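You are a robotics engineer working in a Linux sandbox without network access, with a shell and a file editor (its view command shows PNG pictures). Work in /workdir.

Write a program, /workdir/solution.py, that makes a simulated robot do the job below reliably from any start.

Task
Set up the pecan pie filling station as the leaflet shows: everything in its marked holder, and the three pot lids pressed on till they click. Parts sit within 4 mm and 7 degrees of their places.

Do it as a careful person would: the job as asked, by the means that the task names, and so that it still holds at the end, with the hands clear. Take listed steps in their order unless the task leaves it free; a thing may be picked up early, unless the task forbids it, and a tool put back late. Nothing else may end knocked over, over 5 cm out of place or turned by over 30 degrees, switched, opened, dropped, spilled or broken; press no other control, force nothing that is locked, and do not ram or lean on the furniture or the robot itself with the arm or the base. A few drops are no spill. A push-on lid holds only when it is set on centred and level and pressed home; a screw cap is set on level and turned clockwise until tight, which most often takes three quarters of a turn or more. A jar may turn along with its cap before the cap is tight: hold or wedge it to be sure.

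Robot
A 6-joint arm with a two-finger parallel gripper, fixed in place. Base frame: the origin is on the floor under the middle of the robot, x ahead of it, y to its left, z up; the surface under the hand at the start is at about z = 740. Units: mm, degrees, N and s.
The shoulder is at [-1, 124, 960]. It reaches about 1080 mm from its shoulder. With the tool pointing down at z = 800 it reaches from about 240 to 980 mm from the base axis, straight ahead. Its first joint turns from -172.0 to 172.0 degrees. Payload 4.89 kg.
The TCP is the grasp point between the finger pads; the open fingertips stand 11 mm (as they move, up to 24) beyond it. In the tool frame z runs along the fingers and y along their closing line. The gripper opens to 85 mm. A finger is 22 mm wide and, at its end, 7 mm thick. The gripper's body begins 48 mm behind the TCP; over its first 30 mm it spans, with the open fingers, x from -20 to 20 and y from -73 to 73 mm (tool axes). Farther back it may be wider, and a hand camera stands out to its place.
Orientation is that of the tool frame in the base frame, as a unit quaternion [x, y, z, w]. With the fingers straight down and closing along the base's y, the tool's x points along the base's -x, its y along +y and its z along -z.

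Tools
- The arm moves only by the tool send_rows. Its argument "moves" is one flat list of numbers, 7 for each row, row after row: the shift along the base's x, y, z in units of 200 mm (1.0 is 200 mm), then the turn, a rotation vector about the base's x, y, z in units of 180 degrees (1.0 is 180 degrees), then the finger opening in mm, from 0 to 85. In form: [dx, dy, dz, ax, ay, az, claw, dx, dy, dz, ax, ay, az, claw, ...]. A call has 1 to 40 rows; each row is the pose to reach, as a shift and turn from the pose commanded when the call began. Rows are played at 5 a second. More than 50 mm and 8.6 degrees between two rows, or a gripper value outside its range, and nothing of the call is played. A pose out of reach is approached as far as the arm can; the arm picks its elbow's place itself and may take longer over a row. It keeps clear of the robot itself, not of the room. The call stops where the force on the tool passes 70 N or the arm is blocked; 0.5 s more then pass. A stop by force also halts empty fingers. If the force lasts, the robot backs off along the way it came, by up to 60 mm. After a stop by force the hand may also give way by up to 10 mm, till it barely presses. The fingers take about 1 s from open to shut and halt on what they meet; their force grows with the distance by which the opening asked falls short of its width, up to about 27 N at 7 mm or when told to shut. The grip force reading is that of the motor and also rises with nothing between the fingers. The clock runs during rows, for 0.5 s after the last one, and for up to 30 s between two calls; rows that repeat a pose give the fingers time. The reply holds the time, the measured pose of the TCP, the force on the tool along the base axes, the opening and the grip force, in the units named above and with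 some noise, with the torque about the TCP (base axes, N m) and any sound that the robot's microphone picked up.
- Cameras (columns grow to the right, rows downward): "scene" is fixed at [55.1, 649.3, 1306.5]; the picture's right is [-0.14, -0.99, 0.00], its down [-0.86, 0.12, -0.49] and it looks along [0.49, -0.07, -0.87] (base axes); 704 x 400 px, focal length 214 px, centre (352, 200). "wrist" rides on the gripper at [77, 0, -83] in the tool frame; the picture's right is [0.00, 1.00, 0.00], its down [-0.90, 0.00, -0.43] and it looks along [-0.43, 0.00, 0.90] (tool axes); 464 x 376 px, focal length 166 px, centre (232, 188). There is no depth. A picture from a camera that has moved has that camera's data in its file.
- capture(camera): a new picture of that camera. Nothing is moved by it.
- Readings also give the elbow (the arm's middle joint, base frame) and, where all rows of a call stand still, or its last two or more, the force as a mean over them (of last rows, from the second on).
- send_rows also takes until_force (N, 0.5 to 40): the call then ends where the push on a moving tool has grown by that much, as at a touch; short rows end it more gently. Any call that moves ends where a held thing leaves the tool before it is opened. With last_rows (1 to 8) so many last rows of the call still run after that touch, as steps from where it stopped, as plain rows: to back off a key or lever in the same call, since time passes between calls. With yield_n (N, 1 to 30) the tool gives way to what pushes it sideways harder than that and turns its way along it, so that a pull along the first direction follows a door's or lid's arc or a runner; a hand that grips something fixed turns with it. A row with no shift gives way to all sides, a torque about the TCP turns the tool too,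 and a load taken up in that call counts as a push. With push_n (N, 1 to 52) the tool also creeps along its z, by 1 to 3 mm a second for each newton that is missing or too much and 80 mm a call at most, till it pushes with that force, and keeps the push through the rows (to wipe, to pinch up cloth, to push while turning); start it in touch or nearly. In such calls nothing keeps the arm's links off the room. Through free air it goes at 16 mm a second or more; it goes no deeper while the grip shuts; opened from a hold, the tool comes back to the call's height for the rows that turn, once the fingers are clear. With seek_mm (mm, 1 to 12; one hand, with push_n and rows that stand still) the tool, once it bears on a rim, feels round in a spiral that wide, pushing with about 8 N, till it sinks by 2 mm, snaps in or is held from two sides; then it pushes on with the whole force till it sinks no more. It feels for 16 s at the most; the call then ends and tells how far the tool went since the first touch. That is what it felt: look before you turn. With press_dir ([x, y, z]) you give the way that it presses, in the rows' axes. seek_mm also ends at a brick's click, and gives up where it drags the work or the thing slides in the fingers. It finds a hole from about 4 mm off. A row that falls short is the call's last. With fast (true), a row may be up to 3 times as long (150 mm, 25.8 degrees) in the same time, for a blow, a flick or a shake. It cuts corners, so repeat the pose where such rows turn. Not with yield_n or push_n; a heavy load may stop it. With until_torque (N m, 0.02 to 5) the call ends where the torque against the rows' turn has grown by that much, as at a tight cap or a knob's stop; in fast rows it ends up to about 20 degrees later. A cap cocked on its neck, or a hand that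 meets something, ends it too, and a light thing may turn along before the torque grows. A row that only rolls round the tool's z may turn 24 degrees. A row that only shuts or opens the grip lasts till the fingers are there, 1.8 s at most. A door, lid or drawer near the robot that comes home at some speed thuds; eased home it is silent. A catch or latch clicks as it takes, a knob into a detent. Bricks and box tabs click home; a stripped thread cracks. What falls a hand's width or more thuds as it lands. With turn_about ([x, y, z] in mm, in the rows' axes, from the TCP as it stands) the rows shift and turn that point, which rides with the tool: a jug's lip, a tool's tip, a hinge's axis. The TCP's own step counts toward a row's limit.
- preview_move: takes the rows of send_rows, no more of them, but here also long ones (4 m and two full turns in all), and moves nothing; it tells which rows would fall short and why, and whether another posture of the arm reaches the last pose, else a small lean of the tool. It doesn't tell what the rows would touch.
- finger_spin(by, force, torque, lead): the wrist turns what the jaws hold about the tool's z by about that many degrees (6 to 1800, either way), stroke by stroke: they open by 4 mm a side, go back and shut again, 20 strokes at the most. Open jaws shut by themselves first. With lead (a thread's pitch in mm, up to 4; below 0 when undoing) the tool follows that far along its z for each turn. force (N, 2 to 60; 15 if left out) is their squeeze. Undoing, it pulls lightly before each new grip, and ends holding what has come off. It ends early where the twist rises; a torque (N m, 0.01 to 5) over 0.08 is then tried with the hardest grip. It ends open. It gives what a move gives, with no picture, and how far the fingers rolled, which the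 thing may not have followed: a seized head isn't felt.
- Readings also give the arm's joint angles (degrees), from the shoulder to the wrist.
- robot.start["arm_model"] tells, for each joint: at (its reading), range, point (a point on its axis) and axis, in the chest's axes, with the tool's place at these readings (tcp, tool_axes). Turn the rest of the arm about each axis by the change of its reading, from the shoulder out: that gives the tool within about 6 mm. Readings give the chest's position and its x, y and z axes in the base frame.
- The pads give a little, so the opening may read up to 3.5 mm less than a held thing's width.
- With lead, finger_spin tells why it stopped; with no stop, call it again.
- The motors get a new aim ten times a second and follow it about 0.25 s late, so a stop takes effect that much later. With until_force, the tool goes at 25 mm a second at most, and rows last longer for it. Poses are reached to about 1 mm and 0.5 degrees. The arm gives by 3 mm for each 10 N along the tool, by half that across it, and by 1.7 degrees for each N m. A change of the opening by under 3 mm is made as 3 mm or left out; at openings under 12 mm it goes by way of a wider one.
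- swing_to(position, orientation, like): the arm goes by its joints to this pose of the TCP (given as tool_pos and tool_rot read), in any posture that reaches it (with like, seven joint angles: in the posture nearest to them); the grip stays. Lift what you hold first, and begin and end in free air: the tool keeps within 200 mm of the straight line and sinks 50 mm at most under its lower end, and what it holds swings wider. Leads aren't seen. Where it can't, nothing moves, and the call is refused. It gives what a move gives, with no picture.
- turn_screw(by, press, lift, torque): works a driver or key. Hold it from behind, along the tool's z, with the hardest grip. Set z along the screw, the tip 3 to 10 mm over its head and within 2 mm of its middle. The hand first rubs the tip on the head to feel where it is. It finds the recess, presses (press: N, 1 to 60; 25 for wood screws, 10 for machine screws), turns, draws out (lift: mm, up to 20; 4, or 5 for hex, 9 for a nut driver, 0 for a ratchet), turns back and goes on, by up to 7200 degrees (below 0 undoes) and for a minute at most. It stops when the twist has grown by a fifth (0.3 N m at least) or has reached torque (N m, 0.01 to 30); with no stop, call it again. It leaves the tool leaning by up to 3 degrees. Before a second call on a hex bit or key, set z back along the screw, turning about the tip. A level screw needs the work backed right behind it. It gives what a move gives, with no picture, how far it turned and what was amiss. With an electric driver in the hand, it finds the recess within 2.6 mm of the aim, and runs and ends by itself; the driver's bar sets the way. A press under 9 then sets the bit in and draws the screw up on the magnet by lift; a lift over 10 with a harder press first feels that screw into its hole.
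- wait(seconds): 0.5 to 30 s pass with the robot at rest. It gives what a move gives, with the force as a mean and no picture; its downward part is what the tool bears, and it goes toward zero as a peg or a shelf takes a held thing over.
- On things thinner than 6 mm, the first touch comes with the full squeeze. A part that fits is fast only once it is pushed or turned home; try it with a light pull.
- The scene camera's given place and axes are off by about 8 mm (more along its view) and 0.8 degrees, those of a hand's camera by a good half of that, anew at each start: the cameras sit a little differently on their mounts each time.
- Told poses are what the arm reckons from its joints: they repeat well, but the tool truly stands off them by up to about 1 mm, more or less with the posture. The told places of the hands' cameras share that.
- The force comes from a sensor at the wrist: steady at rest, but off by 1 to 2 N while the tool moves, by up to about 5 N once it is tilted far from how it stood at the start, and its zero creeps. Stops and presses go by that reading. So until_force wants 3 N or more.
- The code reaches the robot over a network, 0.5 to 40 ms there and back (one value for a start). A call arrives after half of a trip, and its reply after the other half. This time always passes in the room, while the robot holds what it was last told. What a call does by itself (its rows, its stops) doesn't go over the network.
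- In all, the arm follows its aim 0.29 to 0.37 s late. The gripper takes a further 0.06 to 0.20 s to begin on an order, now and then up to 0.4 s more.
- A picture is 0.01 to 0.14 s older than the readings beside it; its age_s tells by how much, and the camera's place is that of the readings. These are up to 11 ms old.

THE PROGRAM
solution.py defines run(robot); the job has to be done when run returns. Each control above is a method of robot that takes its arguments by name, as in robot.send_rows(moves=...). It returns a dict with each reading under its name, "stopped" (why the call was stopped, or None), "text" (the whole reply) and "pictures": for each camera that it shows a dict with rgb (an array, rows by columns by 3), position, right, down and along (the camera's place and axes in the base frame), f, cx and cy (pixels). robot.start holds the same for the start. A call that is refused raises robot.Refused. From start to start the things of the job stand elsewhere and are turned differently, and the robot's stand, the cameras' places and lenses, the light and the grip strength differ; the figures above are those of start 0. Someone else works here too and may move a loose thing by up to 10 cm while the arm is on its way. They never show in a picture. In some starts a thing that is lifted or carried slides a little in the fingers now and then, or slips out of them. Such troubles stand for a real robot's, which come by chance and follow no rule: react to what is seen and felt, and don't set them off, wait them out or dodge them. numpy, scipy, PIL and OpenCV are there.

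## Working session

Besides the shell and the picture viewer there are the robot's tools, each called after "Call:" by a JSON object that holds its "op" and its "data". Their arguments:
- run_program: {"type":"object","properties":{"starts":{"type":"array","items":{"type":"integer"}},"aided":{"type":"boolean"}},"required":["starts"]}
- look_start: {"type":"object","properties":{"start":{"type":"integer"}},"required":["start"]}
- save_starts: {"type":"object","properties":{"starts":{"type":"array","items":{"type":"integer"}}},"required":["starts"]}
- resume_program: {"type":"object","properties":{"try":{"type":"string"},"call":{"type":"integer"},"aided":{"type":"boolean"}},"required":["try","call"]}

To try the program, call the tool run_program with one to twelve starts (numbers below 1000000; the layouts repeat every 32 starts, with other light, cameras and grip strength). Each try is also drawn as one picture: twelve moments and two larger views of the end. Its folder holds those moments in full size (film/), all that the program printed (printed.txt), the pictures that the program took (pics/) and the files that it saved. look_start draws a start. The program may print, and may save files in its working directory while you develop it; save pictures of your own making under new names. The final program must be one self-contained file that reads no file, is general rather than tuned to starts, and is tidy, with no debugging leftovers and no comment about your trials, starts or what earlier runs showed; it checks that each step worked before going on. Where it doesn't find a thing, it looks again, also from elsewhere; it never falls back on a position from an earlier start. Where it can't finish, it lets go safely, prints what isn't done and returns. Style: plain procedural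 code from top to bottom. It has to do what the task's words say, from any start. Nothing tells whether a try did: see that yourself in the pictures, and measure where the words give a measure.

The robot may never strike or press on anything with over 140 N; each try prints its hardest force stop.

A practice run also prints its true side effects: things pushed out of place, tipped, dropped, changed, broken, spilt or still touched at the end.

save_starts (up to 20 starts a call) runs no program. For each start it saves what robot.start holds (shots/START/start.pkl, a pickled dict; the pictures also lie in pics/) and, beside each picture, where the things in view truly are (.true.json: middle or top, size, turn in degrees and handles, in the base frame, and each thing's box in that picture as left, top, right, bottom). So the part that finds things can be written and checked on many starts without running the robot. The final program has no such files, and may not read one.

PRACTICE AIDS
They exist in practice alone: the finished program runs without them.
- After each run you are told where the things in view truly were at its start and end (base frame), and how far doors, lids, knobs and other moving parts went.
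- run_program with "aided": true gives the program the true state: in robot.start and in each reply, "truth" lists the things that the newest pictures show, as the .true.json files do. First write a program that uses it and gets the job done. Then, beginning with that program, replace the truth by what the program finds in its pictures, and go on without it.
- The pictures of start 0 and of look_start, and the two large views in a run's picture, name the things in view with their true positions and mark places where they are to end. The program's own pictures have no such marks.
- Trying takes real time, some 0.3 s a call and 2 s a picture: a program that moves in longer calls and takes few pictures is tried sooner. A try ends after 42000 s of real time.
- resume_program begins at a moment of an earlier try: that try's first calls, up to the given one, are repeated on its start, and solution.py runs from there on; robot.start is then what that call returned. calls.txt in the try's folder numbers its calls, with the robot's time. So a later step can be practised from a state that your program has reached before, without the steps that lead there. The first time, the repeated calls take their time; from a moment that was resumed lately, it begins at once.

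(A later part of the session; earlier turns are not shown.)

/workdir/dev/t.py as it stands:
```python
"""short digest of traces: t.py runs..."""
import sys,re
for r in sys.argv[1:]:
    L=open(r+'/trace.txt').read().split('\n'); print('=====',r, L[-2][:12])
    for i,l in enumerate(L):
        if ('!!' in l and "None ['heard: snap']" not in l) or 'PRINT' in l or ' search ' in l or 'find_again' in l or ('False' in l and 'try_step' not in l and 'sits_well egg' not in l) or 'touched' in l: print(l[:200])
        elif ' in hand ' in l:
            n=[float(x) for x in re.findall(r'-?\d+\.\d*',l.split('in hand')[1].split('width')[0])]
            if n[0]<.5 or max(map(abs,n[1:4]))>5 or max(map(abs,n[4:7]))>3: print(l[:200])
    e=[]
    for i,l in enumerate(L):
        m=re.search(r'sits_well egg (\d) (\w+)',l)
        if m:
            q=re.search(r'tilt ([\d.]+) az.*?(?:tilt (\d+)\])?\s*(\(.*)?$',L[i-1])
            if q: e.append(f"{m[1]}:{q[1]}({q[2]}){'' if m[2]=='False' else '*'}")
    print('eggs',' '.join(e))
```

Call:
{"op": "run_program", "data": {"starts": [0,1,4,6,9,15,19,24], "aided": true}}

```text
start 0: the program crashed; ended at 136 s after 62 calls; force stops 0; side effects: none; picture: runs/014_start0/film.png
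truly, at the start (base frame, mm): filling station tray middle [525.0, 340.0, 763.0], turned 137.0 degrees; small mixing bowl middle [239.0, 612.0, 778.0], turned 134.0 degrees; brown egg middle [39.0, 472.0, 759.0], turned -121.0 degrees; brown egg middle [64.0, 670.0, 760.0], turned 155.0 degrees; brown egg middle [178.0, 396.0, 761.0], turned 131.0 degrees; sugar pot middle [908.0, 24.0, 782.0], turned 48.0 degrees; pecan pot middle [847.0, 236.0, 782.0], turned 162.0 degrees; chocolate chip pot middle [704.0, 67.0, 782.0], turned -5.0 degrees; corn syrup bottle middle [960.0, 135.0, 807.0], turned 96.0 degrees; bourbon bottle middle [545.0, -28.0, 796.0], turned -12.0 degrees; short whisk middle [327.0, 261.0, 759.0], turned -58.0 degrees; pot lid middle [502.0, 71.0, 747.0], turned -65.0 degrees; pot lid middle [650.0, -39.0, 747.0], turned 156.0 degrees; pot lid middle [815.0, -74.0, 747.0], turned -180.0 degrees; leaflet middle [676.0, 591.0, 873.0], turned -38.0 degrees
truly, at the end (base frame, mm): filling station tray middle [525.0, 340.0, 763.0], turned 137.0 degrees; small mixing bowl middle [591.0, 247.0, 789.0], turned 133.0 degrees; brown egg middle [39.0, 472.0, 759.0], turned -121.0 degrees; brown egg middle [454.0, 514.0, 779.0], turned -51.0 degrees; brown egg middle [178.0, 396.0, 761.0], turned 131.0 degrees; sugar pot middle [908.0, 24.0, 782.0], turned 48.0 degrees; pecan pot middle [847.0, 236.0, 782.0], turned 162.0 degrees; chocolate chip pot middle [704.0, 67.0, 782.0], turned -5.0 degrees; corn syrup bottle middle [960.0, 135.0, 807.0], turned 96.0 degrees; bourbon bottle middle [545.0, -28.0, 796.0], turned -12.0 degrees; short whisk middle [327.0, 261.0, 759.0], turned -58.0 degrees; pot lid middle [502.0, 71.0, 747.0], turned -65.0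 degrees; pot lid middle [650.0, -39.0, 747.0], turned 156.0 degrees; pot lid middle [815.0, -74.0, 747.0], turned -180.0 degrees; leaflet middle [676.0, 591.0, 873.0], turned -38.0 degrees; egg flat middle [138.0, 492.0, 749.0], turned -45.0 degrees
bowl: 2.5 mm aside, -0.5 mm high, 0.5 degrees
Traceback (most recent call last):
  File "solution.py", line 1267, in run
    if try_step(kind, place):
       ~~~~~~~~^^^^^^^^^^^^^
  File "solution.py", line 1303, in g
    t0 = _time.process_time(); r = f(*a, **k); m = fmt(r, *a, **k)
                                   ~^^^^^^^^^
  File "solution.py", line 1236, in try_step
    return sits_well(thing)
  File "solution.py", line 1303, in g
    t0 = _time.process_time(); r = f(*a, **k); m = fmt(r, *a, **k)
                                   ~^^^^^^^^^
  File "solution.py", line 1188, in sits_well
    share = look_closely(thing)
  File "solution.py", line 1303, in g
    t0 = _time.process_time(); r = f(*a, **k); m = fmt(r, *a, **k)
                                   ~^^^^^^^^^
  File "solution.py", line 896, in look_closely
    views = [look(middle, 135 if thing.kind == 'egg' else reach, yaw, slope, subject=thing) for yaw, slope in sides]
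             ~~~~^^^^^^^^^^^^^^^^^^^^^^^^^^^^^^^^^^^^^^^^^^^^^^^^^^^^^^^^^^^^^^^^^^^^^^^^^^
  File "solution.py", line 466, in look
    move(way, state.opening if state.held else 85)
    ~~~~^^^^^^^^^^^^^^^^^^^^^^^^^^^^^^^^^^^^^^^^^^
  File "solution.py", line 315, in move
    stopped = play(poses + poses[-1:], opening)
  File "solution.py", line 306, in play
    note(state.robot.send_rows(moves=[float(value) for row in rows for value in row], **options))
         ~~~~~~~~~~~~~~~~~~~~~^^^^^^^^^^^^^^^^^^^^^^^^^^^^^^^^^^^^^^^^^^^^^^^^^^^^^^^^^^^^^^^^^^
Refused: row 9 steps farther than a row can; nothing moved

start 1: the program ran to its end; ended at 1171 s after 615 calls; force stops 0; side effects: none; picture: runs/014_start1/film.png
truly, at the start (base frame, mm): filling station tray middle [356.0, 452.0, 763.0], turned -47.0 degrees; small mixing bowl middle [148.0, 810.0, 778.0], turned 85.0 degrees; brown egg middle [34.0, 532.0, 762.0], turned 106.0 degrees; brown egg middle [33.0, 650.0, 762.0], turned -39.0 degrees; brown egg middle [-100.0, 763.0, 760.0], turned 173.0 degrees; sugar pot middle [577.0, 220.0, 782.0], turned 51.0 degrees; pecan pot middle [759.0, 243.0, 782.0], turned 8.0 degrees; chocolate chip pot middle [819.0, 340.0, 782.0], turned 108.0 degrees; corn syrup bottle middle [661.0, 86.0, 807.0], turned -112.0 degrees; bourbon bottle middle [476.0, 170.0, 796.0], turned 93.0 degrees; short whisk middle [250.0, 316.0, 759.0], turned -45.0 degrees; pot lid middle [667.0, 284.0, 747.0], turned 112.0 degrees; pot lid middle [754.0, 56.0, 747.0], turned -109.0 degrees; pot lid middle [593.0, 5.0, 747.0], turned -160.0 degrees; egg flat middle [32.0, 597.0, 749.0], turned -44.0 degrees
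truly, at the end (base frame, mm): filling station tray middle [356.0, 452.0, 763.0], turned -47.0 degrees; small mixing bowl middle [297.0, 549.0, 789.0], turned 86.0 degrees; brown egg middle [308.0, 387.0, 779.0], turned 104.0 degrees; brown egg middle [360.0, 330.0, 779.0], turned -30.0 degrees; brown egg middle [412.0, 274.0, 779.0], turned -47.0 degrees; sugar pot middle [364.0, 435.0, 793.0], turned 111.0 degrees; pecan pot middle [415.0, 378.0, 793.0], turned 7.0 degrees; chocolate chip pot middle [469.0, 323.0, 793.0], turned 108.0 degrees; corn syrup bottle middle [448.0, 468.0, 818.0], turned -112.0 degrees; bourbon bottle middle [508.0, 402.0, 807.0], turned 93.0 degrees; short whisk middle [170.0, 522.0, 865.0], turned 33.0 degrees; pot lid middle [364.0, 435.0, 834.0], turned 172.0 degrees; pot lid middle [469.0, 323.0, 834.0], turned -108.0 degrees; pot lid middle [415.0, 378.0, 834.0], turned -160.0 degrees; egg flat middle [32.0, 597.0, 749.0], turned -44.0 degrees
bowl: 1.2 mm aside, -0.8 mm high, 0.1 degrees
egg 3: 2.9 mm aside, -0.7 mm high, 7.1 degrees
egg 3: 2.8 mm aside, -0.7 mm high, 7.3 degrees
egg 3: 2.6 mm aside, -1.0 mm high, 8.1 degrees
egg 3: 2.8 mm aside, -0.7 mm high, 7.7 degrees
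egg 3: 3.3 mm aside, -0.5 mm high, 7.7 degrees
egg 3: 2.5 mm aside, -0.9 mm high, 6.3 degrees
egg 3: 3.0 mm aside, -0.8 mm high, 8.6 degrees
egg 2: 2.8 mm aside, -1.2 mm high, 14.4 degrees
egg 2: 3.3 mm aside, -0.8 mm high, 7.5 degrees
egg 2: 2.8 mm aside, -0.6 mm high, 5.5 degrees
egg 1: 3.1 mm aside, -0.5 mm high, 12.0 degrees
egg 1: 2.9 mm aside, -0.4 mm high, 6.3 degrees
egg 1: 3.0 mm aside, -0.5 mm high, 7.9 degrees
egg 1: 2.5 mm aside, -0.2 mm high, 5.2 degrees
syrup: 0.5 mm aside, -0.7 mm high, 0.4 degrees
bourbon: 0.3 mm aside, -1.0 mm high, 0.5 degrees
sugar: 0.8 mm aside, -0.6 mm high, 0.8 degrees
pecans: 0.6 mm aside, -0.9 mm high, 0.4 degrees
chocolate: 0.3 mm aside, -1.0 mm high, 1.0 degrees
sugar lid: 0.8 mm aside, 0.2 mm high, 2.1 degrees
pecans lid: 0.5 mm aside, 0.5 mm high, 2.1 degrees
chocolate lid: 0.3 mm aside, 0.1 mm high, 2.2 degrees
whisk: 1.6 mm aside, 2.1 mm high, 3.1 degrees
not done: egg 3

start 4: the program ran to its end; ended at 719 s after 393 calls; force stops 0; side effects: none; picture: runs/014_start4/film.png
truly, at the start (base frame, mm): filling station tray middle [495.0, 430.0, 763.0], turned -46.0 degrees; small mixing bowl middle [296.0, 734.0, 778.0], turned -121.0 degrees; brown egg middle [79.0, 551.0, 760.0], turned 61.0 degrees; brown egg middle [173.0, 417.0, 759.0], turned 28.0 degrees; brown egg middle [26.0, 723.0, 759.0], turned -101.0 degrees; sugar pot middle [965.0, 178.0, 782.0], turned 169.0 degrees; pecan pot middle [712.0, 217.0, 782.0], turned -50.0 degrees; chocolate chip pot middle [767.0, 285.0, 782.0], turned -174.0 degrees; corn syrup bottle middle [754.0, 55.0, 807.0], turned 111.0 degrees; bourbon bottle middle [807.0, 125.0, 796.0], turned 114.0 degrees; short whisk middle [291.0, 362.0,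 759.0], turned -46.0 degrees; pot lid middle [516.0, 152.0, 747.0], turned -88.0 degrees; pot lid middle [643.0, 137.0, 747.0], turned -179.0 degrees; pot lid middle [791.0, -42.0, 747.0], turned 17.0 degrees
truly, at the end (base frame, mm): filling station tray middle [495.0, 430.0, 763.0], turned -46.0 degrees; small mixing bowl middle [433.0, 525.0, 789.0], turned -120.0 degrees; brown egg middle [555.0, 251.0, 779.0], turned -122.0 degrees; brown egg middle [173.0, 417.0, 759.0], turned 28.0 degrees; brown egg middle [26.0, 723.0, 759.0], turned -101.0 degrees; sugar pot middle [505.0, 413.0, 793.0], turned -113.0 degrees; pecan pot middle [558.0, 357.0, 793.0], turned -50.0 degrees; chocolate chip pot middle [612.0, 302.0, 793.0], turned -157.0 degrees; corn syrup bottle middle [586.0, 448.0, 818.0], turned 111.0 degrees; bourbon bottle middle [648.0, 383.0, 807.0], turned 115.0 degrees; short whisk middle [308.0, 495.0, 865.0], turned -30.0 degrees; pot lid middle [612.0, 302.0, 834.0], turned -73.0 degrees; pot lid middle [505.0, 413.0, 834.0], turned -105.0 degrees; pot lid middle [558.0, 357.0, 834.0], turned 19.0 degrees; egg flat middle [140.0, 564.0, 749.0], turned -47.0 degrees
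bowl: 0.8 mm aside, -1.5 mm high, 0.5 degrees
egg 3: 2.7 mm aside, -0.8 mm high, 7.7 degrees
egg 3: 2.9 mm aside, -0.8 mm high, 10.0 degrees
egg 3: 2.1 mm aside, -0.7 mm high, 5.6 degrees
egg 2: there is no place to look from
egg 2: there is no place to look from
egg 2: there is no place to look from
egg 2: there is no place to look from
egg 2: there is no place to look from
egg 2: there is no place to look from
egg 2: there is no place to look from
egg 2: there is no place to look from
egg 1: there is no place to look from
egg 1: there is no place to look from
egg 1: there is no place to look from
egg 1: there is no place to look from
egg 1: there is no place to look from
egg 1: there is no place to look from
egg 1: there is no place to look from
egg 1: there is no place to look from
syrup: 0.5 mm aside, -0.4 mm high, 0.1 degrees
bourbon: 0.5 mm aside, -0.7 mm high, 0.2 degrees
sugar: there is no clear way for the arm
sugar: 1.0 mm aside, -0.9 mm high, 0.5 degrees
pecans: it does not go into its place
pecans: 1.0 mm aside, -0.8 mm high, 0.6 degrees
chocolate: it does not go into its place
chocolate: 0.8 mm aside, -0.9 mm high, 0.7 degrees
sugar lid: 0.9 mm aside, 0.6 mm high, 1.5 degrees
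pecans lid: 0.3 mm aside, 0.2 mm high, 1.9 degrees
chocolate lid: 0.5 mm aside, 0.3 mm high, 1.8 degrees
whisk: 0.2 mm aside, -2.1 mm high, 0.4 degrees
not done: egg 2, egg 1

start 6: the program crashed; ended at 664 s after 320 calls; force stops 0; side effects: none; picture: runs/014_start6/film.png
truly, at the start (base frame, mm): filling station tray middle [336.0, 467.0, 763.0], turned -45.0 degrees; small mixing bowl middle [135.0, 769.0, 778.0], turned -13.0 degrees; brown egg middle [-11.0, 558.0, 759.0], turned -134.0 degrees; brown egg middle [-19.0, 689.0, 772.0], turned 137.0 degrees; brown egg middle [-36.0, 634.0, 759.0], turned 128.0 degrees; sugar pot middle [645.0, 175.0, 782.0], turned 75.0 degrees; pecan pot middle [646.0, 318.0, 782.0], turned 130.0 degrees; chocolate chip pot middle [530.0, 268.0, 782.0], turned 10.0 degrees; corn syrup bottle middle [342.0, 218.0, 807.0], turned -94.0 degrees; bourbon bottle middle [532.0, 88.0, 796.0], turned 173.0 degrees; short whisk middle [174.0, 380.0, 759.0], turned -46.0 degrees; pot lid middle [462.0, 161.0, 747.0], turned -87.0 degrees; pot lid middle [659.0, 62.0, 747.0], turned -28.0 degrees; pot lid middle [589.0, -5.0, 747.0], turned -87.0 degrees
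truly, at the end (base frame, mm): filling station tray middle [336.0, 467.0, 763.0], turned -45.0 degrees; small mixing bowl middle [273.0, 560.0, 789.0], turned -14.0 degrees; brown egg middle [-11.0, 558.0, 759.0], turned -134.0 degrees; brown egg middle [-9.0, 697.0, 770.0], turned 150.0 degrees; brown egg middle [293.0, 401.0, 779.0], turned -85.0 degrees; sugar pot middle [645.0, 175.0, 782.0], turned 75.0 degrees; pecan pot middle [646.0, 318.0, 782.0], turned 130.0 degrees; chocolate chip pot middle [530.0, 268.0, 782.0], turned 10.0 degrees; corn syrup bottle middle [342.0, 218.0, 807.0], turned -94.0 degrees; bourbon bottle middle [532.0, 88.0, 796.0], turned 173.0 degrees; short whisk middle [174.0, 380.0, 759.0], turned -46.0 degrees; pot lid middle [462.0, 161.0, 747.0], turned -87.0 degrees; pot lid middle [589.0, -5.0, 747.0], turned -87.0 degrees; leaflet middle [528.0, 627.0, 873.0], turned -47.0 degrees
bowl: 0.4 mm aside, -0.6 mm high, 0.5 degrees
Traceback (most recent call last):
  File "solution.py", line 1267, in run
    if try_step(kind, place):
       ~~~~~~~~^^^^^^^^^^^^^
  File "solution.py", line 1303, in g
    t0 = _time.process_time(); r = f(*a, **k); m = fmt(r, *a, **k)
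                                   ~^^^^^^^^^
  File "solution.py", line 1236, in try_step
    return sits_well(thing)
  File "solution.py", line 1303, in g
    t0 = _time.process_time(); r = f(*a, **k); m = fmt(r, *a, **k)
                                   ~^^^^^^^^^
  File "solution.py", line 1188, in sits_well
    share = look_closely(thing)
  File "solution.py", line 1303, in g
    t0 = _time.process_time(); r = f(*a, **k); m = fmt(r, *a, **k)
                                   ~^^^^^^^^^
  File "solution.py", line 896, in look_closely
    views = [look(middle, 135 if thing.kind == 'egg' else reach, yaw, slope, subject=thing) for yaw, slope in sides]
             ~~~~^^^^^^^^^^^^^^^^^^^^^^^^^^^^^^^^^^^^^^^^^^^^^^^^^^^^^^^^^^^^^^^^^^^^^^^^^^
  File "solution.py", line 466, in look
    move(way, state.opening if state.held else 85)
    ~~~~^^^^^^^^^^^^^^^^^^^^^^^^^^^^^^^^^^^^^^^^^^
  File "solution.py", line 315, in move
    stopped = play(poses + poses[-1:], opening)
  File "solution.py", line 306, in play
    note(state.robot.send_rows(moves=[float(value) for row in rows for value in row], **options))
         ~~~~~~~~~~~~~~~~~~~~~^^^^^^^^^^^^^^^^^^^^^^^^^^^^^^^^^^^^^^^^^^^^^^^^^^^^^^^^^^^^^^^^^^
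Refused: row 10 steps farther than a row can; nothing moved

start 9: the program ran to its end; ended at 2100 s after 1128 calls; force stops 0; side effects: none; picture: runs/014_start9/film.png
truly, at the start (base frame, mm): filling station tray middle [361.0, 459.0, 763.0], turned -46.0 degrees; small mixing bowl middle [45.0, 748.0, 778.0], turned -165.0 degrees; brown egg middle [78.0, 376.0, 759.0], turned -15.0 degrees; brown egg middle [-3.0, 563.0, 772.0], turned 135.0 degrees; brown egg middle [-143.0, 714.0, 759.0], turned -159.0 degrees; sugar pot middle [521.0, 50.0, 782.0], turned -130.0 degrees; pecan pot middle [349.0, 175.0, 782.0], turned -82.0 degrees; chocolate chip pot middle [585.0, 246.0, 782.0], turned 175.0 degrees; corn syrup bottle middle [709.0, 329.0, 807.0], turned -25.0 degrees; bourbon bottle middle [466.0, 149.0, 796.0], turned -83.0 degrees; short whisk middle [218.0, 313.0, 759.0], turned -45.0 degrees; pot lid middle [623.0, -41.0, 747.0], turned -161.0 degrees; pot lid middle [563.0, 124.0, 747.0], turned 40.0 degrees; pot lid middle [762.0, 93.0, 747.0], turned 15.0 degrees; leaflet middle [549.0, 648.0, 873.0], turned -48.0 degrees
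truly, at the end (base frame, mm): filling station tray middle [361.0, 459.0, 763.0], turned -46.0 degrees; small mixing bowl middle [303.0, 553.0, 789.0], turned -165.0 degrees; brown egg middle [425.0, 279.0, 779.0], turned -5.0 degrees; brown egg middle [-3.0, 563.0, 772.0], turned 135.0 degrees; brown egg middle [370.0, 337.0, 779.0], turned 78.0 degrees; chocolate chip pot middle [585.0, 246.0, 782.0], turned 175.0 degrees; corn syrup bottle middle [709.0, 329.0, 807.0], turned -25.0 degrees; pot lid middle [623.0, -41.0, 747.0], turned -161.0 degrees; pot lid middle [762.0, 93.0, 747.0], turned 15.0 degrees
bowl: 1.7 mm aside, -0.4 mm high, 0.1 degrees
egg 3: 2.6 mm aside, -0.2 mm high, 7.0 degrees
egg 3: 2.7 mm aside, -1.2 mm high, 13.7 degrees
egg 3: 3.4 mm aside, -1.9 mm high, 17.6 degrees
egg 3: 2.8 mm aside, -0.6 mm high, 10.6 degrees
egg 3: 2.4 mm aside, -0.3 mm high, 1.1 degrees
egg 2: 3.5 mm aside, -1.1 mm high, 13.9 degrees
egg 2: 2.7 mm aside, -0.5 mm high, 7.4 degrees
egg 2: 2.5 mm aside, -0.3 mm high, 6.8 degrees
egg 2: 2.4 mm aside, -0.5 mm high, 8.4 degrees
egg 2: 2.3 mm aside, -0.4 mm high, 7.0 degrees
egg 2: 2.2 mm aside, -0.4 mm high, 7.0 degrees
sugar lid: its pot is not in place
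sugar lid: its pot is not in place
sugar lid: its pot is not in place
sugar lid: its pot is not in place
sugar lid: its pot is not in place
sugar lid: its pot is not in place
sugar lid: its pot is not in place
sugar lid: its pot is not in place
pecans lid: its pot is not in place
pecans lid: its pot is not in place
pecans lid: its pot is not in place
pecans lid: its pot is not in place
pecans lid: its pot is not in place
pecans lid: its pot is not in place
pecans lid: its pot is not in place
pecans lid: its pot is not in place
chocolate lid: its pot is not in place
chocolate lid: its pot is not in place
chocolate lid: its pot is not in place
chocolate lid: its pot is not in place
chocolate lid: its pot is not in place
chocolate lid: its pot is not in place
chocolate lid: its pot is not in place
chocolate lid: its pot is not in place
whisk: there is no way to grip it
not done: egg 2, egg 1, syrup, bourbon, sugar, pecans, chocolate, sugar lid, pecans lid, chocolate lid, whisk

start 15: the program crashed; ended at 518 s after 275 calls; force stops 0; side effects: none; picture: runs/014_start15/film.png
truly, at the start (base frame, mm): filling station tray middle [521.0, 504.0, 763.0], turned 135.0 degrees; small mixing bowl middle [311.0, 780.0, 778.0], turned 141.0 degrees; brown egg middle [386.0, 406.0, 759.0], turned 44.0 degrees; brown egg middle [5.0, 699.0, 759.0], turned -114.0 degrees; brown egg middle [169.0, 673.0, 759.0], turned -61.0 degrees; sugar pot middle [917.0, 42.0, 782.0], turned 131.0 degrees; pecan pot middle [557.0, 163.0, 782.0], turned 73.0 degrees; chocolate chip pot middle [951.0, 336.0, 782.0], turned 71.0 degrees; corn syrup bottle middle [797.0, 336.0, 807.0], turned -16.0 degrees; bourbon bottle middle [644.0, 218.0, 796.0], turned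 154.0 degrees; short whisk middle [433.0, 282.0, 759.0], turned -34.0 degrees; pot lid middle [796.0, -74.0, 747.0], turned -36.0 degrees; pot lid middle [767.0, 183.0, 747.0], turned 158.0 degrees; pot lid middle [795.0, 86.0, 747.0], turned 135.0 degrees
truly, at the end (base frame, mm): filling station tray middle [521.0, 504.0, 763.0], turned 135.0 degrees; small mixing bowl middle [583.0, 412.0, 789.0], turned 142.0 degrees; brown egg middle [508.0, 626.0, 779.0], turned -96.0 degrees; brown egg middle [456.0, 685.0, 779.0], turned -92.0 degrees; brown egg middle [169.0, 673.0, 759.0], turned -61.0 degrees; pecan pot middle [557.0, 163.0, 782.0], turned 73.0 degrees; corn syrup bottle middle [797.0, 336.0, 807.0], turned -16.0 degrees; bourbon bottle middle [644.0, 218.0, 796.0], turned 154.0 degrees; short whisk middle [433.0, 282.0, 759.0], turned -34.0 degrees; pot lid middle [767.0, 183.0, 747.0], turned 158.0 degrees; pot lid middle [795.0, 86.0, 747.0], turned 135.0 degrees; leaflet middle [736.0, 687.0, 873.0], turned -44.0 degrees; egg flat middle [171.0, 596.0, 749.0], turned -44.0 degrees
bowl: 2.0 mm aside, -0.3 mm high, 0.2 degrees
egg 3: 3.2 mm aside, -0.6 mm high, 8.7 degrees
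egg 3: 2.6 mm aside, -0.5 mm high, 7.6 degrees
egg 3: 3.4 mm aside, -1.1 mm high, 13.0 degrees
egg 3: 2.4 mm aside, -0.5 mm high, 6.9 degrees
egg 3: 2.9 mm aside, -0.7 mm high, 9.6 degrees
egg 3: 2.9 mm aside, -0.8 mm high, 8.6 degrees
egg 3: 2.6 mm aside, -0.7 mm high, 8.2 degrees
egg 3: 3.2 mm aside, -0.7 mm high, 9.6 degrees
Traceback (most recent call last):
  File "solution.py", line 1267, in run
    if try_step(kind, place):
       ~~~~~~~~^^^^^^^^^^^^^
  File "solution.py", line 1303, in g
    t0 = _time.process_time(); r = f(*a, **k); m = fmt(r, *a, **k)
                                   ~^^^^^^^^^
  File "solution.py", line 1236, in try_step
    return sits_well(thing)
  File "solution.py", line 1303, in g
    t0 = _time.process_time(); r = f(*a, **k); m = fmt(r, *a, **k)
                                   ~^^^^^^^^^
  File "solution.py", line 1188, in sits_well
    share = look_closely(thing)
  File "solution.py", line 1303, in g
    t0 = _time.process_time(); r = f(*a, **k); m = fmt(r, *a, **k)
                                   ~^^^^^^^^^
  File "solution.py", line 896, in look_closely
    views = [look(middle, 135 if thing.kind == 'egg' else reach, yaw, slope, subject=thing) for yaw, slope in sides]
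             ~~~~^^^^^^^^^^^^^^^^^^^^^^^^^^^^^^^^^^^^^^^^^^^^^^^^^^^^^^^^^^^^^^^^^^^^^^^^^^
  File "solution.py", line 466, in look
    move(way, state.opening if state.held else 85)
    ~~~~^^^^^^^^^^^^^^^^^^^^^^^^^^^^^^^^^^^^^^^^^^
  File "solution.py", line 315, in move
    stopped = play(poses + poses[-1:], opening)
  File "solution.py", line 306, in play
    note(state.robot.send_rows(moves=[float(value) for row in rows for value in row], **options))
         ~~~~~~~~~~~~~~~~~~~~~^^^^^^^^^^^^^^^^^^^^^^^^^^^^^^^^^^^^^^^^^^^^^^^^^^^^^^^^^^^^^^^^^^
Refused: row 9 steps farther than a row can; nothing moved

start 19: the program ran to its end; ended at 1937 s after 1041 calls; force stops 0; side effects: none; picture: runs/014_start19/film.png
truly, at the start (base frame, mm): filling station tray middle [478.0, 456.0, 763.0], turned 142.0 degrees; small mixing bowl middle [247.0, 763.0, 778.0], turned 153.0 degrees; brown egg middle [95.0, 729.0, 760.0], turned -20.0 degrees; brown egg middle [92.0, 545.0, 759.0], turned -144.0 degrees; brown egg middle [232.0, 465.0, 759.0], turned 81.0 degrees; sugar pot middle [876.0, 311.0, 782.0], turned -88.0 degrees; pecan pot middle [752.0, 192.0, 782.0], turned -101.0 degrees; chocolate chip pot middle [717.0, -83.0, 782.0], turned -79.0 degrees; corn syrup bottle middle [704.0, 259.0, 807.0], turned -138.0 degrees; bourbon bottle middle [649.0, 85.0, 796.0], turned -92.0 degrees; short whisk middle [339.0, 309.0, 759.0], turned -48.0 degrees; pot lid middle [614.0, 166.0, 747.0], turned 168.0 degrees; pot lid middle [750.0, 19.0, 747.0], turned 64.0 degrees; pot lid middle [619.0, 2.0, 747.0], turned 85.0 degrees; egg flat middle [119.0, 635.0, 749.0], turned -45.0 degrees
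truly, at the end (base frame, mm): filling station tray middle [479.0, 456.0, 763.0], turned 141.0 degrees; small mixing bowl middle [553.0, 369.0, 789.0], turned 152.0 degrees; brown egg middle [513.0, 533.0, 779.0], turned -126.0 degrees; brown egg middle [393.0, 629.0, 779.0], turned 111.0 degrees; brown egg middle [452.0, 577.0, 779.0], turned -109.0 degrees; sugar pot middle [468.0, 472.0, 793.0], turned -43.0 degrees; pecan pot middle [407.0, 520.0, 793.0], turned -71.0 degrees; chocolate chip pot middle [347.0, 567.0, 793.0], turned -63.0 degrees; corn syrup bottle middle [392.0, 426.0, 818.0], turned -139.0 degrees; bourbon bottle middle [320.0, 482.0, 807.0], turned -93.0 degrees; short whisk middle [673.0, 415.0, 865.0], turned 121.0 degrees; pot lid middle [468.0, 472.0, 834.0], turned 64.0 degrees; pot lid middle [347.0, 567.0, 834.0], turned 64.0 degrees; pot lid middle [407.0, 520.0, 834.0], turned 85.0 degrees; leaflet middle [701.0, 645.0, 873.0], turned -41.0 degrees
es not go into its place
egg 1: 3.4 mm aside, -1.1 mm high, 7.2 degrees
egg 1: 2.9 mm aside, -1.1 mm high, 4.2 degrees
syrup: 0.5 mm aside, -0.9 mm high, 0.4 degrees
bourbon: 0.3 mm aside, -1.3 mm high, 0.4 degrees
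sugar: 0.4 mm aside, -0.9 mm high, 1.1 degrees
pecans: 0.8 mm aside, -1.2 mm high, 0.7 degrees
chocolate: 0.3 mm aside, -1.0 mm high, 0.6 degrees
sugar lid: the arm was stopped: stopped in row 6: the held thing left the tool; the commanded pose is now the measured one
sugar lid: the arm was stopped: stopped in row 7: the held thing left the tool; the commanded pose is now the measured one
sugar lid: the arm was stopped: stopped in row 7: the held thing left the tool; the commanded pose is now the measured one
sugar lid: the arm was stopped: stopped in row 8: the held thing left the tool; the commanded pose is now the measured one
sugar lid: the arm was stopped: stopped in row 8: the held thing left the tool; the commanded pose is now the measured one
sugar lid: the arm was stopped: stopped in row 7: the held thing left the tool; the commanded pose is now the measured one
sugar lid: the arm was stopped: stopped in row 8: the held thing left the tool; the commanded pose is now the measured one
sugar lid: the arm was stopped: stopped in row 8: the held thing left the tool; the commanded pose is now the measured one
pecans lid: 1.3 mm aside, 0.3 mm high, 1.7 degrees
chocolate lid: the arm was stopped: stopped in row 5: the held thing left the tool; the commanded pose is now the measured one
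chocolate lid: the arm was stopped: stopped in row 7: the held thing left the tool; the commanded pose is now the measured one
chocolate lid: the arm was stopped: stopped in row 6: the held thing left the tool; the commanded pose is now the measured one
chocolate lid: the arm was stopped: stopped in row 8: the held thing left the tool; the commanded pose is now the measured one
chocolate lid: the arm was stopped: stopped in row 7: the held thing left the tool; the commanded pose is now the measured one
chocolate lid: the arm was stopped: stopped in row 6: the held thing left the tool; the commanded pose is now the measured one
chocolate lid: the arm was stopped: stopped in row 7: the held thing left the tool; the commanded pose is now the measured one
chocolate lid: the arm was stopped: stopped in row 8: the held thing left the tool; the commanded pose is now the measured one
whisk: 0.9 mm aside, 2.9 mm high, 0.2 degrees
not done: egg 2, sugar lid, chocolate lid

start 24: the program ran to its end; ended at 1366 s after 893 calls; force stops 0; side effects: none; picture: runs/014_start24/film.png
truly, at the start (base frame, mm): filling station tray middle [602.0, 18.0, 763.0], turned -98.0 degrees; small mixing bowl middle [637.0, 415.0, 778.0], turned -44.0 degrees; brown egg middle [474.0, 434.0, 772.0], turned -163.0 degrees; brown egg middle [379.0, 578.0, 759.0], turned -140.0 degrees; brown egg middle [397.0, 287.0, 759.0], turned 12.0 degrees; sugar pot middle [515.0, -261.0, 782.0], turned 88.0 degrees; pecan pot middle [607.0, -264.0, 782.0], turned -72.0 degrees; chocolate chip pot middle [564.0, -442.0, 782.0], turned 3.0 degrees; corn syrup bottle middle [395.0, -431.0, 807.0], turned 58.0 degrees; bourbon bottle middle [408.0, -144.0, 796.0], turned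 122.0 degrees; short whisk middle [384.0, 117.0, 759.0], turned -90.0 degrees; pot lid middle [429.0, -325.0, 747.0], turned -115.0 degrees; pot lid middle [817.0, -180.0, 747.0], turned -151.0 degrees; pot lid middle [827.0, -318.0, 747.0], turned -156.0 degrees; leaflet middle [898.0, 126.0, 873.0], turned -90.0 degrees; egg flat middle [445.0, 400.0, 749.0], turned -90.0 degrees
truly, at the end (base frame, mm): filling station tray middle [602.0, 18.0, 763.0], turned -98.0 degrees; small mixing bowl middle [641.0, 126.0, 789.0], turned -43.0 degrees; brown egg middle [521.0, 15.0, 779.0], turned -170.0 degrees; brown egg middle [512.0, -62.0, 779.0], turned 45.0 degrees; sugar pot middle [573.0, 279.0, 767.0], turned -12.0 degrees; chocolate chip pot middle [574.0, -152.0, 793.0], turned 3.0 degrees; corn syrup bottle middle [673.0, -42.0, 818.0], turned 58.0 degrees; short whisk middle [540.0, 206.0, 865.0], turned -15.0 degrees; pot lid middle [574.0, -152.0, 834.0], turned -116.0 degrees; pot lid middle [817.0, -180.0, 747.0], turned -151.0 degrees; pot lid middle [827.0, -318.0, 747.0], turned -156.0 degrees; egg flat middle [445.0, 400.0, 749.0], turned -90.0 degrees; leaflet middle [898.0, 126.0, 873.0], turned -90.0 degrees
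bowl: 0.7 mm aside, -0.2 mm high, 0.1 degrees
egg 3: 2.9 mm aside, -0.9 mm high, 11.1 degrees
egg 3: 2.5 mm aside, -0.6 mm high, 7.8 degrees
egg 3: 2.5 mm aside, -0.7 mm high, 5.6 degrees
egg 2: 2.5 mm aside, -0.3 mm high, 4.6 degrees
egg 1: 3.0 mm aside, -0.5 mm high, 6.4 degrees
egg 1: 2.8 mm aside, -0.6 mm high, 7.4 degrees
egg 1: 3.0 mm aside, -0.6 mm high, 6.2 degrees
egg 1: 2.5 mm aside, -0.7 mm high, 7.7 degrees
egg 1: 2.8 mm aside, -0.8 mm high, 6.7 degrees
egg 1: 3.0 mm aside, -0.6 mm high, 8.0 degrees
egg 1: 3.2 mm aside, -1.0 mm high, 12.9 degrees
egg 1: 2.9 mm aside, -0.6 mm high, 9.3 degrees
syrup: 0.5 mm aside, -0.4 mm high, 0.1 degrees
bourbon: 0.6 mm aside, -0.5 mm high, 0.1 degrees
sugar: it does not go into its place
sugar: it does not go into its place
sugar: it does not go into its place
sugar: it does not go into its place
sugar: it does not go into its place
sugar: it does not go into its place
sugar: it does not go into its place
pecans: it does not go into its place
pecans: it does not go into its place
pecans: it does not go into its place
pecans: it does not go into its place
pecans: it does not go into its place
pecans: it does not go into its place
pecans: it does not go into its place
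pecans: it does not go into its place
chocolate: it does not go into its place
chocolate: it does not go into its place
chocolate: it does not go into its place
chocolate: it does not go into its place
chocolate: it does not go into its place
chocolate: it does not go into its place
chocolate: 0.4 mm aside, -0.7 mm high, 0.4 degrees
sugar lid: its pot is not in place
sugar lid: its pot is not in place
sugar lid: its pot is not in place
sugar lid: its pot is not in place
sugar lid: its pot is not in place
sugar lid: its pot is not in place
sugar lid: its pot is not in place
sugar lid: its pot is not in place
pecans lid: its pot is not in place
pecans lid: its pot is not in place
pecans lid: its pot is not in place
pecans lid: its pot is not in place
pecans lid: its pot is not in place
pecans lid: its pot is not in place
pecans lid: its pot is not in place
pecans lid: its pot is not in place
chocolate lid: 0.4 mm aside, 0.3 mm high, 1.3 degrees
whisk: there is no way to grip it
whisk: 0.1 mm aside, -2.0 mm high, 0.3 degrees
not done: egg 1, sugar, pecans, sugar lid, pecans lid
```

```bash
cd /workdir; for s in 0 1 4 6 9 15 19 24; do python3 dev/t.py runs/014_start$s | grep -E '^(eggs|=====)'; done; python3 dev/t.py runs/014_start9 | cut -c1-170 | head -30; grep -n "sugar" runs/014_start24/trace.txt | head -5 | cut -c1-150
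```

```text
===== runs/014_start0  132.0 c59 v
eggs 
===== runs/014_start1 1170.6 c615 
eggs 3:7.1(6) 3:7.3(9) 3:8.1(9) 3:7.7(9) 3:7.7(7) 3:6.3(5) 3:8.6(9) 2:14.4(15) 2:7.5(10) 2:5.5(7)* 1:12.0(11) 1:6.3(7) 1:7.9(9) 1:5.2(6)*
===== runs/014_start4  718.6 c393 
eggs 3:7.7(8) 3:10.0(9) 3:5.6(7)*
===== runs/014_start6  660.3 c317 
eggs 
===== runs/014_start9 2099.5 c1128
eggs 3:7.0(8) 3:13.7(15) 3:17.6(19) 3:10.6(10) 3:1.1(2)* 2:13.9(14) 2:7.4(8) 2:6.8(7) 2:8.4(9) 2:7.0(7) 2:7.0(7)
===== runs/014_start15  513.9 c272 
eggs 3:8.7(8) 3:7.6(9) 3:13.0(14) 3:6.9(8) 3:9.6(10) 3:8.6(10) 3:8.2(8) 3:9.6(9)
===== runs/014_start19 1936.8 c1041
eggs 3:8.8(8) 3:7.4(8) 3:10.2(11) 3:8.2(8) 3:7.9(8) 3:2.4(3)* 2:7.5(8) 2:6.8(8) 2:7.9(9) 2:10.6(12) 2:7.8(9) 2:5.8(7) 2:7.0(6) 1:7.2(7) 1:4.2(6)*
===== runs/014_start24 1366.2 c893 
eggs 3:11.1(11) 3:7.8(7) 3:5.6(7)* 2:4.6(4)* 1:6.4(8) 1:7.4(10) 1:6.2(10) 1:7.7(10) 1:6.7(10) 1:8.0(11) 1:12.9(14) 1:9.3(11)
===== runs/014_start9 2099.5 c1128
  79.8 c31 v12 in hand 0.49 foot [-0.1  1.7  5.1] turn [-1.4  0.1 -0. ] width 4.0 tilt 1.5 [true-me [-1.   1.3  2.2] tilt 4]
  83.3 c33 v12 creep False foot z 748.3 xy [302.2 552.8] F [0.7, 0.8, 1.8] 
 197.7 c93 v29 in hand 0.58 foot [ 0.8 -0.1  5.1] turn [0.  9.8 0.1] width 42.5 tilt 9.8 [true-me [-4.3 -1.5  4.2] tilt 1]
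 246.5 c119 v36 in hand 0.60 foot [ 1.  -0.1  3.8] turn [0.1 9.9 0.1] width 41.5 tilt 9.6 [true-me [-4.7  0.3  4.4] tilt 3]
 296.9 c148 v43 in hand 0.54 foot [-2.9  0.1 -3.9] turn [-0.1 -9.9 -0. ] width 40.9 tilt 9.6 [true-me [ 1.1  0.7 -3.9] tilt 2]
 352.9 c182 v50 in hand 0.40 foot [-0.6 -0.   1.4] turn [-0. -0.  0.] width 40.9 tilt 0.1 [true-me [-1.  -1.3  0.7] tilt 2]
 452.1 c232 v63 search egg [(0.41, [-3.0, 562.0, 771.0], 13)] 
 452.1 c232 v63 find_again egg 
 480.8 c244 v67 in hand 0.36 foot [-0.6 -0.2  1.8] turn [ 0.1 -0.  -0.1] width 41.9 tilt 0.4 [true-me [-1.3  0.8 -0.2] tilt 1]
 774.6 c424 v106 still_there egg False [0.0, 0.0, 0.0] [true-me [-0.1  0.1  1.2] tilt 2] 
 774.6 c424 v106 pick_up egg False score 45 beta 0 tilt 4 open 58 width 57.4 grip 0.1 
 788.2 c431 v109 search egg [(0.46, [-2.0, 563.0, 773.0], 104)] 
 788.2 c431 v109 find_again egg 
 801.8 c437 v112 still_there egg False [0.0, 0.0, 0.0] [true-me [ 0.7 -0.5 -0.8] tilt 2] 
 801.8 c437 v112 pick_up egg False score 33 beta 35 tilt 58 open 58 width 57.4 grip 0.0 
 816.1 c444 v115 search egg [(0.47, [-2.0, 564.0, 772.0], 105)] 
 816.1 c444 v115 find_again egg 
 829.1 c450 v118 still_there egg False [0.0, 0.0, 0.0] [true-me [ 1.1 -0.9 -0.2] tilt 2] 
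 829.1 c450 v118 pick_up egg False score 33 beta 43 tilt 49 open 58 width 57.4 grip 0.2 
 843.0 c457 v121 search egg [(0.47, [-2.0, 563.0, 773.0], 105)] 
 843.0 c457 v121 find_again egg 
 856.5 c463 v124 still_there egg False [0.0, 0.0, 0.0] [true-me [ 1.1 -0.9 -0.5] tilt 2] 
 856.5 c463 v124 pick_up egg False score 33 beta 35 tilt 58 open 58 width 57.4 grip 0.1 
 870.9 c470 v127 search egg [(0.59, [-3.0, 563.0, 769.0], 7)] 
 870.9 c470 v127 find_again egg 
 890.7 c480 v132 still_there egg False [0.0, 0.0, 0.0] [true-me [-0.7  0.7  2.7] tilt 2] 
 890.7 c480 v132 pick_up egg False score 43 beta 0 tilt 13 open 58 width 57.4 grip 0.0 
 904.1 c487 v135 search egg [(0.3, [-5.0, 568.0, 761.0], 98)] 
 904.1 c487 v135 find_again egg 
147: 771.9 c439 v106 still_there sugar True [0.8, 111.84, 0.33] [true-me [-1.  0.  0.] tilt 0] 
148: 779.7 c443 v106 pick_up sugar True score 53 beta 0 tilt 0 open 69 width 53.4 grip 27.0 
157: 806.7 c457 PRINT sugar: it does not go into its place
161: 820.6 c465 v112 still_there sugar False [0.11, 111.02, 0.53] [true-me [ -1.8 -31.  -15. ] tilt 90] 
162: 820.6 c465 v112 pick_up sugar False score 54 beta 0 tilt 0 open 69 width 68.6 grip 0.0 
```

```bash
cd /workdir && grep -vE "try_step|seen_seat|still_there" runs/014_start15/trace.txt | sed -n 7,50p | cut -c8-175
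```

```text
c39 v14 sits_well bowl True off [-1.7  1.  -0.3] 
c43 v16 look_closely egg [1.0, 230.27, 0.21] [  5.5 698.4 759.1] tilt 96.8 az 159 [true-me [-0.5  0.6 -0.1] tilt 98] 
c49 v17 pick_up egg True score 46 beta 35 tilt 62 open 58 width 42.2 grip 18.6 
c51 v18 in hand 0.75 foot [ 0.9  0.1 -1.8] turn [-0.   0.   0.2] width 42.2 tilt 0.2 [true-me [-0.9  0.3 -0.4] tilt 1]
c53 v18 creep True foot z 751.1 xy [455.6 681. ] F [-1.4, 0.9, -0.2] 
c58 v18 centre_on err [-0.2  0.1 -0.2] F [-1.2, 0.6, -1.7] 
c68 v22 look_closely egg [0.92, 377.99, 0.27] [456.5 683.9 779.3] tilt 8.7 az 55 [true-me [-0.5  0.1 -0.3] tilt 8] 
c68 v22 sits_well egg 3 False off [ 1.4  2.9 -0.6] 
c74 v23 pick_up egg True score 53 beta 0 tilt 9 open 58 width 40.7 grip 18.2 
c76 v24 in hand 0.81 foot [-0.5  0.1  0.1] turn [-0.2  0.   0. ] width 40.7 tilt 0.5 [true-me [-0.3 -0.3 -0.2] tilt 1]
c78 v24 creep True foot z 750.9 xy [455.2 681.6] F [-0.3, 0.1, 0.5] 
c80 v24 centre_on err [ 0.1 -0.2 -0.5] F [0.3, 0.2, 0.1] 
c90 v28 look_closely egg [0.97, 368.63, 0.24] [452.9 682.5 779.4] tilt 7.6 az 147 [true-me [ 0.1  0.5 -0.4] tilt 9] 
c90 v28 sits_well egg 3 False off [-2.2  1.4 -0.5] 
c96 v29 pick_up egg True score 54 beta 0 tilt 8 open 58 width 42.2 grip 18.6 
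c98 v30 in hand 0.64 foot [-2.7 -0.  -3.9] turn [-0.  -9.8  0. ] width 42.2 tilt 9.8 [true-me [-2.5  1.6 -3.7] tilt 1]
c100 v31 in hand 0.67 foot [ 0.5  0.  -0.1] turn [-0.1  0.1  0. ] width 42.2 tilt 0.6 [true-me [-2.3  1.5 -4.3] tilt 11]
c102 v31 creep True foot z 755.0 xy [455.4 681.1] F [0.6, 0.1, 0.6] 
c105 v31 centre_on err [-0.1 -0.2 -0.7] F [0.0, 0.3, -0.3] 
c115 v35 look_closely egg [0.97, 367.27, 0.23] [453.5 684.  778.8] tilt 13.0 az 124 [true-me [-0.5 -0.   0.2] tilt 14] 
c115 v35 sits_well egg 3 False off [-1.6  3.  -1.1] 
c121 v36 pick_up egg True score 54 beta 0 tilt 13 open 58 width 40.7 grip 18.0 
c123 v37 in hand 0.76 foot [ 0.4 -0.1 -0.5] turn [ 0.2 -0.1  0. ] width 40.7 tilt 0.3 [true-me [-0.6  0.8 -0.6] tilt 2]
c125 v37 creep True foot z 751.3 xy [455.9 681.8] F [0.6, 0.9, 0.2] 
c130 v37 centre_on err [ 0.1 -0.3 -0.3] F [1.0, 0.7, -1.1] 
c140 v41 look_closely egg [0.95, 365.47, 0.27] [453.1 679.8 779.4] tilt 6.9 az -158 [true-me [-0.1  0.2 -0.4] tilt 8] 
c140 v41 sits_well egg 3 False off [-2.1 -1.2 -0.5] 
c146 v42 pick_up egg True score 53 beta 0 tilt 7 open 58 width 42.5 grip 19.7 
c148 v43 in hand 0.83 foot [-0.1 -0.1  0.3] turn [ 0.3 -0.   0. ] width 42.5 tilt 0.4 [true-me [-0.5  0.5  0.3] tilt 1]
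c150 v43 creep True foot z 750.8 xy [454.7 681. ] F [0.1, 0.8, 0.8] 
c162 v43 centre_on err [ 0.5 -1.  -0.2] F [1.0, -0.3, -0.4] 
c172 v47 look_closely egg [0.94, 368.38, 0.26] [453.4 683.3 779.2] tilt 9.6 az 124 [true-me [-0.4  0.7 -0.2] tilt 10] 
c172 v47 sits_well egg 3 False off [-1.7  2.3 -0.7] 
c178 v48 pick_up egg True score 54 beta 0 tilt 10 open 58 width 41.1 grip 18.3 
c180 v49 in hand 0.80 foot [-0.5 -0.1 -0.1] turn [ 0.2 -0.1 -0. ] width 41.1 tilt 0.2 [true-me [-0.2  0.  -0.3] tilt 1]
c182 v49 creep True foot z 751.0 xy [455.1 681.3] F [0.7, 0.7, 0.0] 
c185 v49 centre_on err [-0.1 -0.2 -0.4] F [0.0, 0.1, -0.6] 
c195 v53 look_closely egg [0.94, 365.59, 0.28] [453.2 683.1 779.2] tilt 8.6 az 136 [true-me [-0.2  0.9 -0.2] tilt 10] 
c195 v53 sits_well egg 3 False off [-2.   2.1 -0.8] 
c201 v54 pick_up egg True score 54 beta 0 tilt 9 open 58 width 42.2 grip 19.0 
c203 v55 in hand 0.90 foot [-0.6  0.  -0.2] turn [-0.   0.1  0. ] width 42.2 tilt 0.4 [true-me [-0.3 -0.  -0.1] tilt 2]
c205 v55 creep True foot z 751.4 xy [455.7 681.2] F [0.8, -0.5, -0.2] 
c207 v55 centre_on err [ 0.1  0.2 -0.7] F [0.3, 0.2, -0.7] 
c217 v59 look_closely egg [0.95, 363.11, 0.25] [453.3 679.2 779.3] tilt 8.2 az -136 [true-me [-0.3  0.8 -0.3] tilt 8] 
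```

```bash
cd /workdir && sed -n 148,162p runs/014_start24/trace.txt | cut -c8-175; echo; grep -A22 -m1 "pick_up pecans" runs/014_start4/trace.txt | cut -c8-175; echo; python3 dev/t.py runs/014_start6 | cut -c8-150 | head -24; echo;  python3 dev/t.py runs/014_start9 | grep -A3 -m2 -E "syrup|whisk" | cut -c8-150
```

```text
c443 v106 pick_up sugar True score 53 beta 0 tilt 0 open 69 width 53.4 grip 27.0 
c445 v107 in hand 0.61 foot [-23.   -0.    1.7] turn [  0.  -24.3  -0. ] width 53.4 tilt 23.9 [true-me [ 1.2 -5.3  5.3] tilt 1]
c447 v108 in hand 0.67 foot [-1.1  0.   0.3] turn [-0.  -0.6 -0. ] width 53.4 tilt 0.5 [true-me [-0.5 -3.7  8.6] tilt 25]
c447 v108 seen_seat [-0.   0.2 -0. ] [0.81, 662.57, 0.26] 
c449 v108 creep True foot z 759.1 xy [595.3   1.3] F [-2.7, 1.2, -1.1] 
c451 v109 in hand 0.60 foot [-9.2 -0.  -7.3] turn [ 0.  -9.6  0. ] width 53.4 tilt 9.4 [true-me [-2.  -7.1  6.1] tilt 25]
c454 v110 in hand 0.56 foot [ 0.4 -0.  -0.3] turn [ 0.  -0.2  0. ] width 53.4 tilt 0.3 [true-me [4.3 4.2 7.2] tilt 35]
c454 v110 seen_seat [0. 0. 0.] [0.71, 200.83, 0.31] 
c456 v110 creep True foot z 761.5 xy [594.7   0.8] F [-0.2, 0.3, 0.7] 
c457 PRINT sugar: it does not go into its place
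c459 v111 in hand 0.61 foot [-0.6 -0.  -0.3] turn [0.  0.1 0. ] width 53.4 tilt 0.3 [true-me [1.5 5.8 6.2] tilt 35]
c459 v111 seen_seat [0. 0. 0.] [0.61, 35.05, 0.46] 
c461 v111 creep True foot z 740.0 xy [595.8 362.3] F [1.6, 0.9, 0.9] 
c465 v112 still_there sugar False [0.11, 111.02, 0.53] [true-me [ -1.8 -31.  -15. ] tilt 90] 
c465 v112 pick_up sugar False score 54 beta 0 tilt 0 open 69 width 68.6 grip 0.0 

c205 v60 pick_up pecans True score 57 beta 0 tilt 0 open 69 width 53.6 grip 26.6 
c207 v61 in hand 0.43 foot [16.6 -0.   6.3] turn [ 0.  19.4  0. ] width 53.6 tilt 19.3 [true-me [1.1 2.9 8.7] tilt 0]
c209 v62 in hand 0.50 foot [-18.4  -0.    4.6] turn [  0.1 -15.8   0. ] width 53.6 tilt 16.2 [true-me [ 0.4 -7.7  8.9] tilt 20]
c211 v63 in hand 0.58 foot [-0.9  0.  -0.6] turn [-0. -1.  0.] width 53.6 tilt 1.2 [true-me [ 0.3 -4.8  9.8] tilt 4]
c211 v63 seen_seat [0.2 0.1 0. ] [0.86, 776.48, 0.32] 
c213 v63 creep True foot z 758.8 xy [558.4 358.2] F [-1.4, 1.7, 0.2] 
c215 v64 in hand 0.57 foot [ 0.7 -0.  -1.8] turn [-0.  -0.4  0. ] width 53.6 tilt 0.8 [true-me [ 0.8 -4.2  8.7] tilt 3]
c215 v64 seen_seat [ 0.1  0.  -0. ] [0.83, 774.89, 0.33] 
c217 v64 creep True foot z 759.6 xy [557.7 357.8] F [-0.9, 1.3, 0.4] 
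c218 PRINT pecans: it does not go into its place
c220 v65 in hand 0.55 foot [-0.  -0.  -0.9] turn [ 0.  -0.6  0. ] width 53.6 tilt 0.5 [true-me [ 0.  -4.   7.6] tilt 2]
c220 v65 seen_seat [0. 0. 0.] [0.35, 120.08, 0.47] 
c222 v65 creep False foot z 733.6 xy [798.6 116.3] F [-0.2, 0.1, -0.6] 
c224 v66 in hand 0.62 foot [ 0.8 -0.1 -2.5] turn [ 0.  -0.6  0. ] width 53.6 tilt 0.4 [true-me [ 0.4 -2.3  5.4] tilt 1]
c224 v66 seen_seat [0. 0. 0.] [0.62, 125.19, 0.41] 
c226 v66 creep False foot z 735.4 xy [799.1 116.2] F [-0.8, -0.1, 3.2] 
c228 v67 in hand 0.54 foot [ 0.5 -0.  -3. ] turn [-0.  -0.6  0. ] width 53.6 tilt 0.3 [true-me [ 0.6 -1.6  1.7] tilt 1]
c228 v67 seen_seat [0. 0. 0.] [0.4, 119.23, 0.45] 
c230 v67 creep True foot z 738.0 xy [798.7 116.5] F [-0.7, 0.1, 0.3] 
c234 v68 still_there pecans True [0.72, 112.68, 0.32] [true-me [-0.4  0.   2. ] tilt 0] 
c238 v68 pick_up pecans True score 58 beta 0 tilt 0 open 69 width 53.6 grip 26.4 
c240 v69 in hand 0.58 foot [ 0.2  0.  -0. ] turn [-0.   0.2  0. ] width 53.6 tilt 0.3 [true-me [ 0.4 -0.7  2.2] tilt 0]
c240 v69 seen_seat [ 0.3  0.  -0. ] [0.83, 781.59, 0.32] 

uns/014_start6  660.3 c317 
c15 v6 search flat [(0.24, [-21.0, 687.0, 742.0], 0)] (7s)
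c31 v12 in hand 0.49 foot [1.  5.8 2.8] turn [-3.   0.1  0.2] width 4.0 tilt 2.8 [true-me [1.2 0.  0.7] tilt 4]
c47 v17 creep touched F [-1.5, -1.1, 3.4] 
c48 v17 pick_up egg False score 29 beta -63 tilt 33 open 58 width 57.2 grip 0.0 
c55 v20 search egg [(0.77, [-37.0, 633.0, 760.0], 100)] 
c55 v20 find_again egg 
c63 v23 creep touched F [-1.3, -0.5, 2.6] 
c64 v23 pick_up egg False score 29 beta -63 tilt 33 open 58 width 57.2 grip 0.0 
c71 v26 search egg [(0.78, [-37.0, 633.0, 760.0], 99)] 
c71 v26 find_again egg 
c79 v29 creep touched F [-1.3, -0.6, 3.8] 
c80 v29 pick_up egg False score 29 beta -63 tilt 34 open 58 width 57.2 grip 0.0 
c87 v32 search egg [(0.78, [-37.0, 633.0, 760.0], 100)] 
c87 v32 find_again egg 
c95 v35 creep touched F [-1.1, -0.5, 3.6] 
c96 v35 pick_up egg False score 29 beta -63 tilt 34 open 58 width 57.2 grip 0.1 
c103 v38 search egg [(0.79, [-37.0, 633.0, 760.0], 100)] 
c103 v38 find_again egg 
c111 v41 creep touched F [-1.6, -0.5, 1.1] 
c112 v41 pick_up egg False score 29 beta -63 tilt 33 open 58 width 57.2 grip 0.0 
c119 v44 search egg [(0.8, [-37.0, 633.0, 760.0], 100)] 
c119 v44 find_again egg 
c127 v47 creep touched F [-1.6, -0.7, 1.9] 

c536 v153 pick_up syrup False score 57 beta 0 tilt 0 open 39 width 38.8 grip 0.0 
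c543 v156 search syrup [(0.64, [710.0, 328.0, 808.0], 0)] 
c543 v156 find_again syrup 
c550 v157 pick_up syrup False score 57 beta 0 tilt 0 open 39 width 38.8 grip 0.0 
c557 v160 search syrup [(0.75, [710.0, 328.0, 808.0], 0)] 
```

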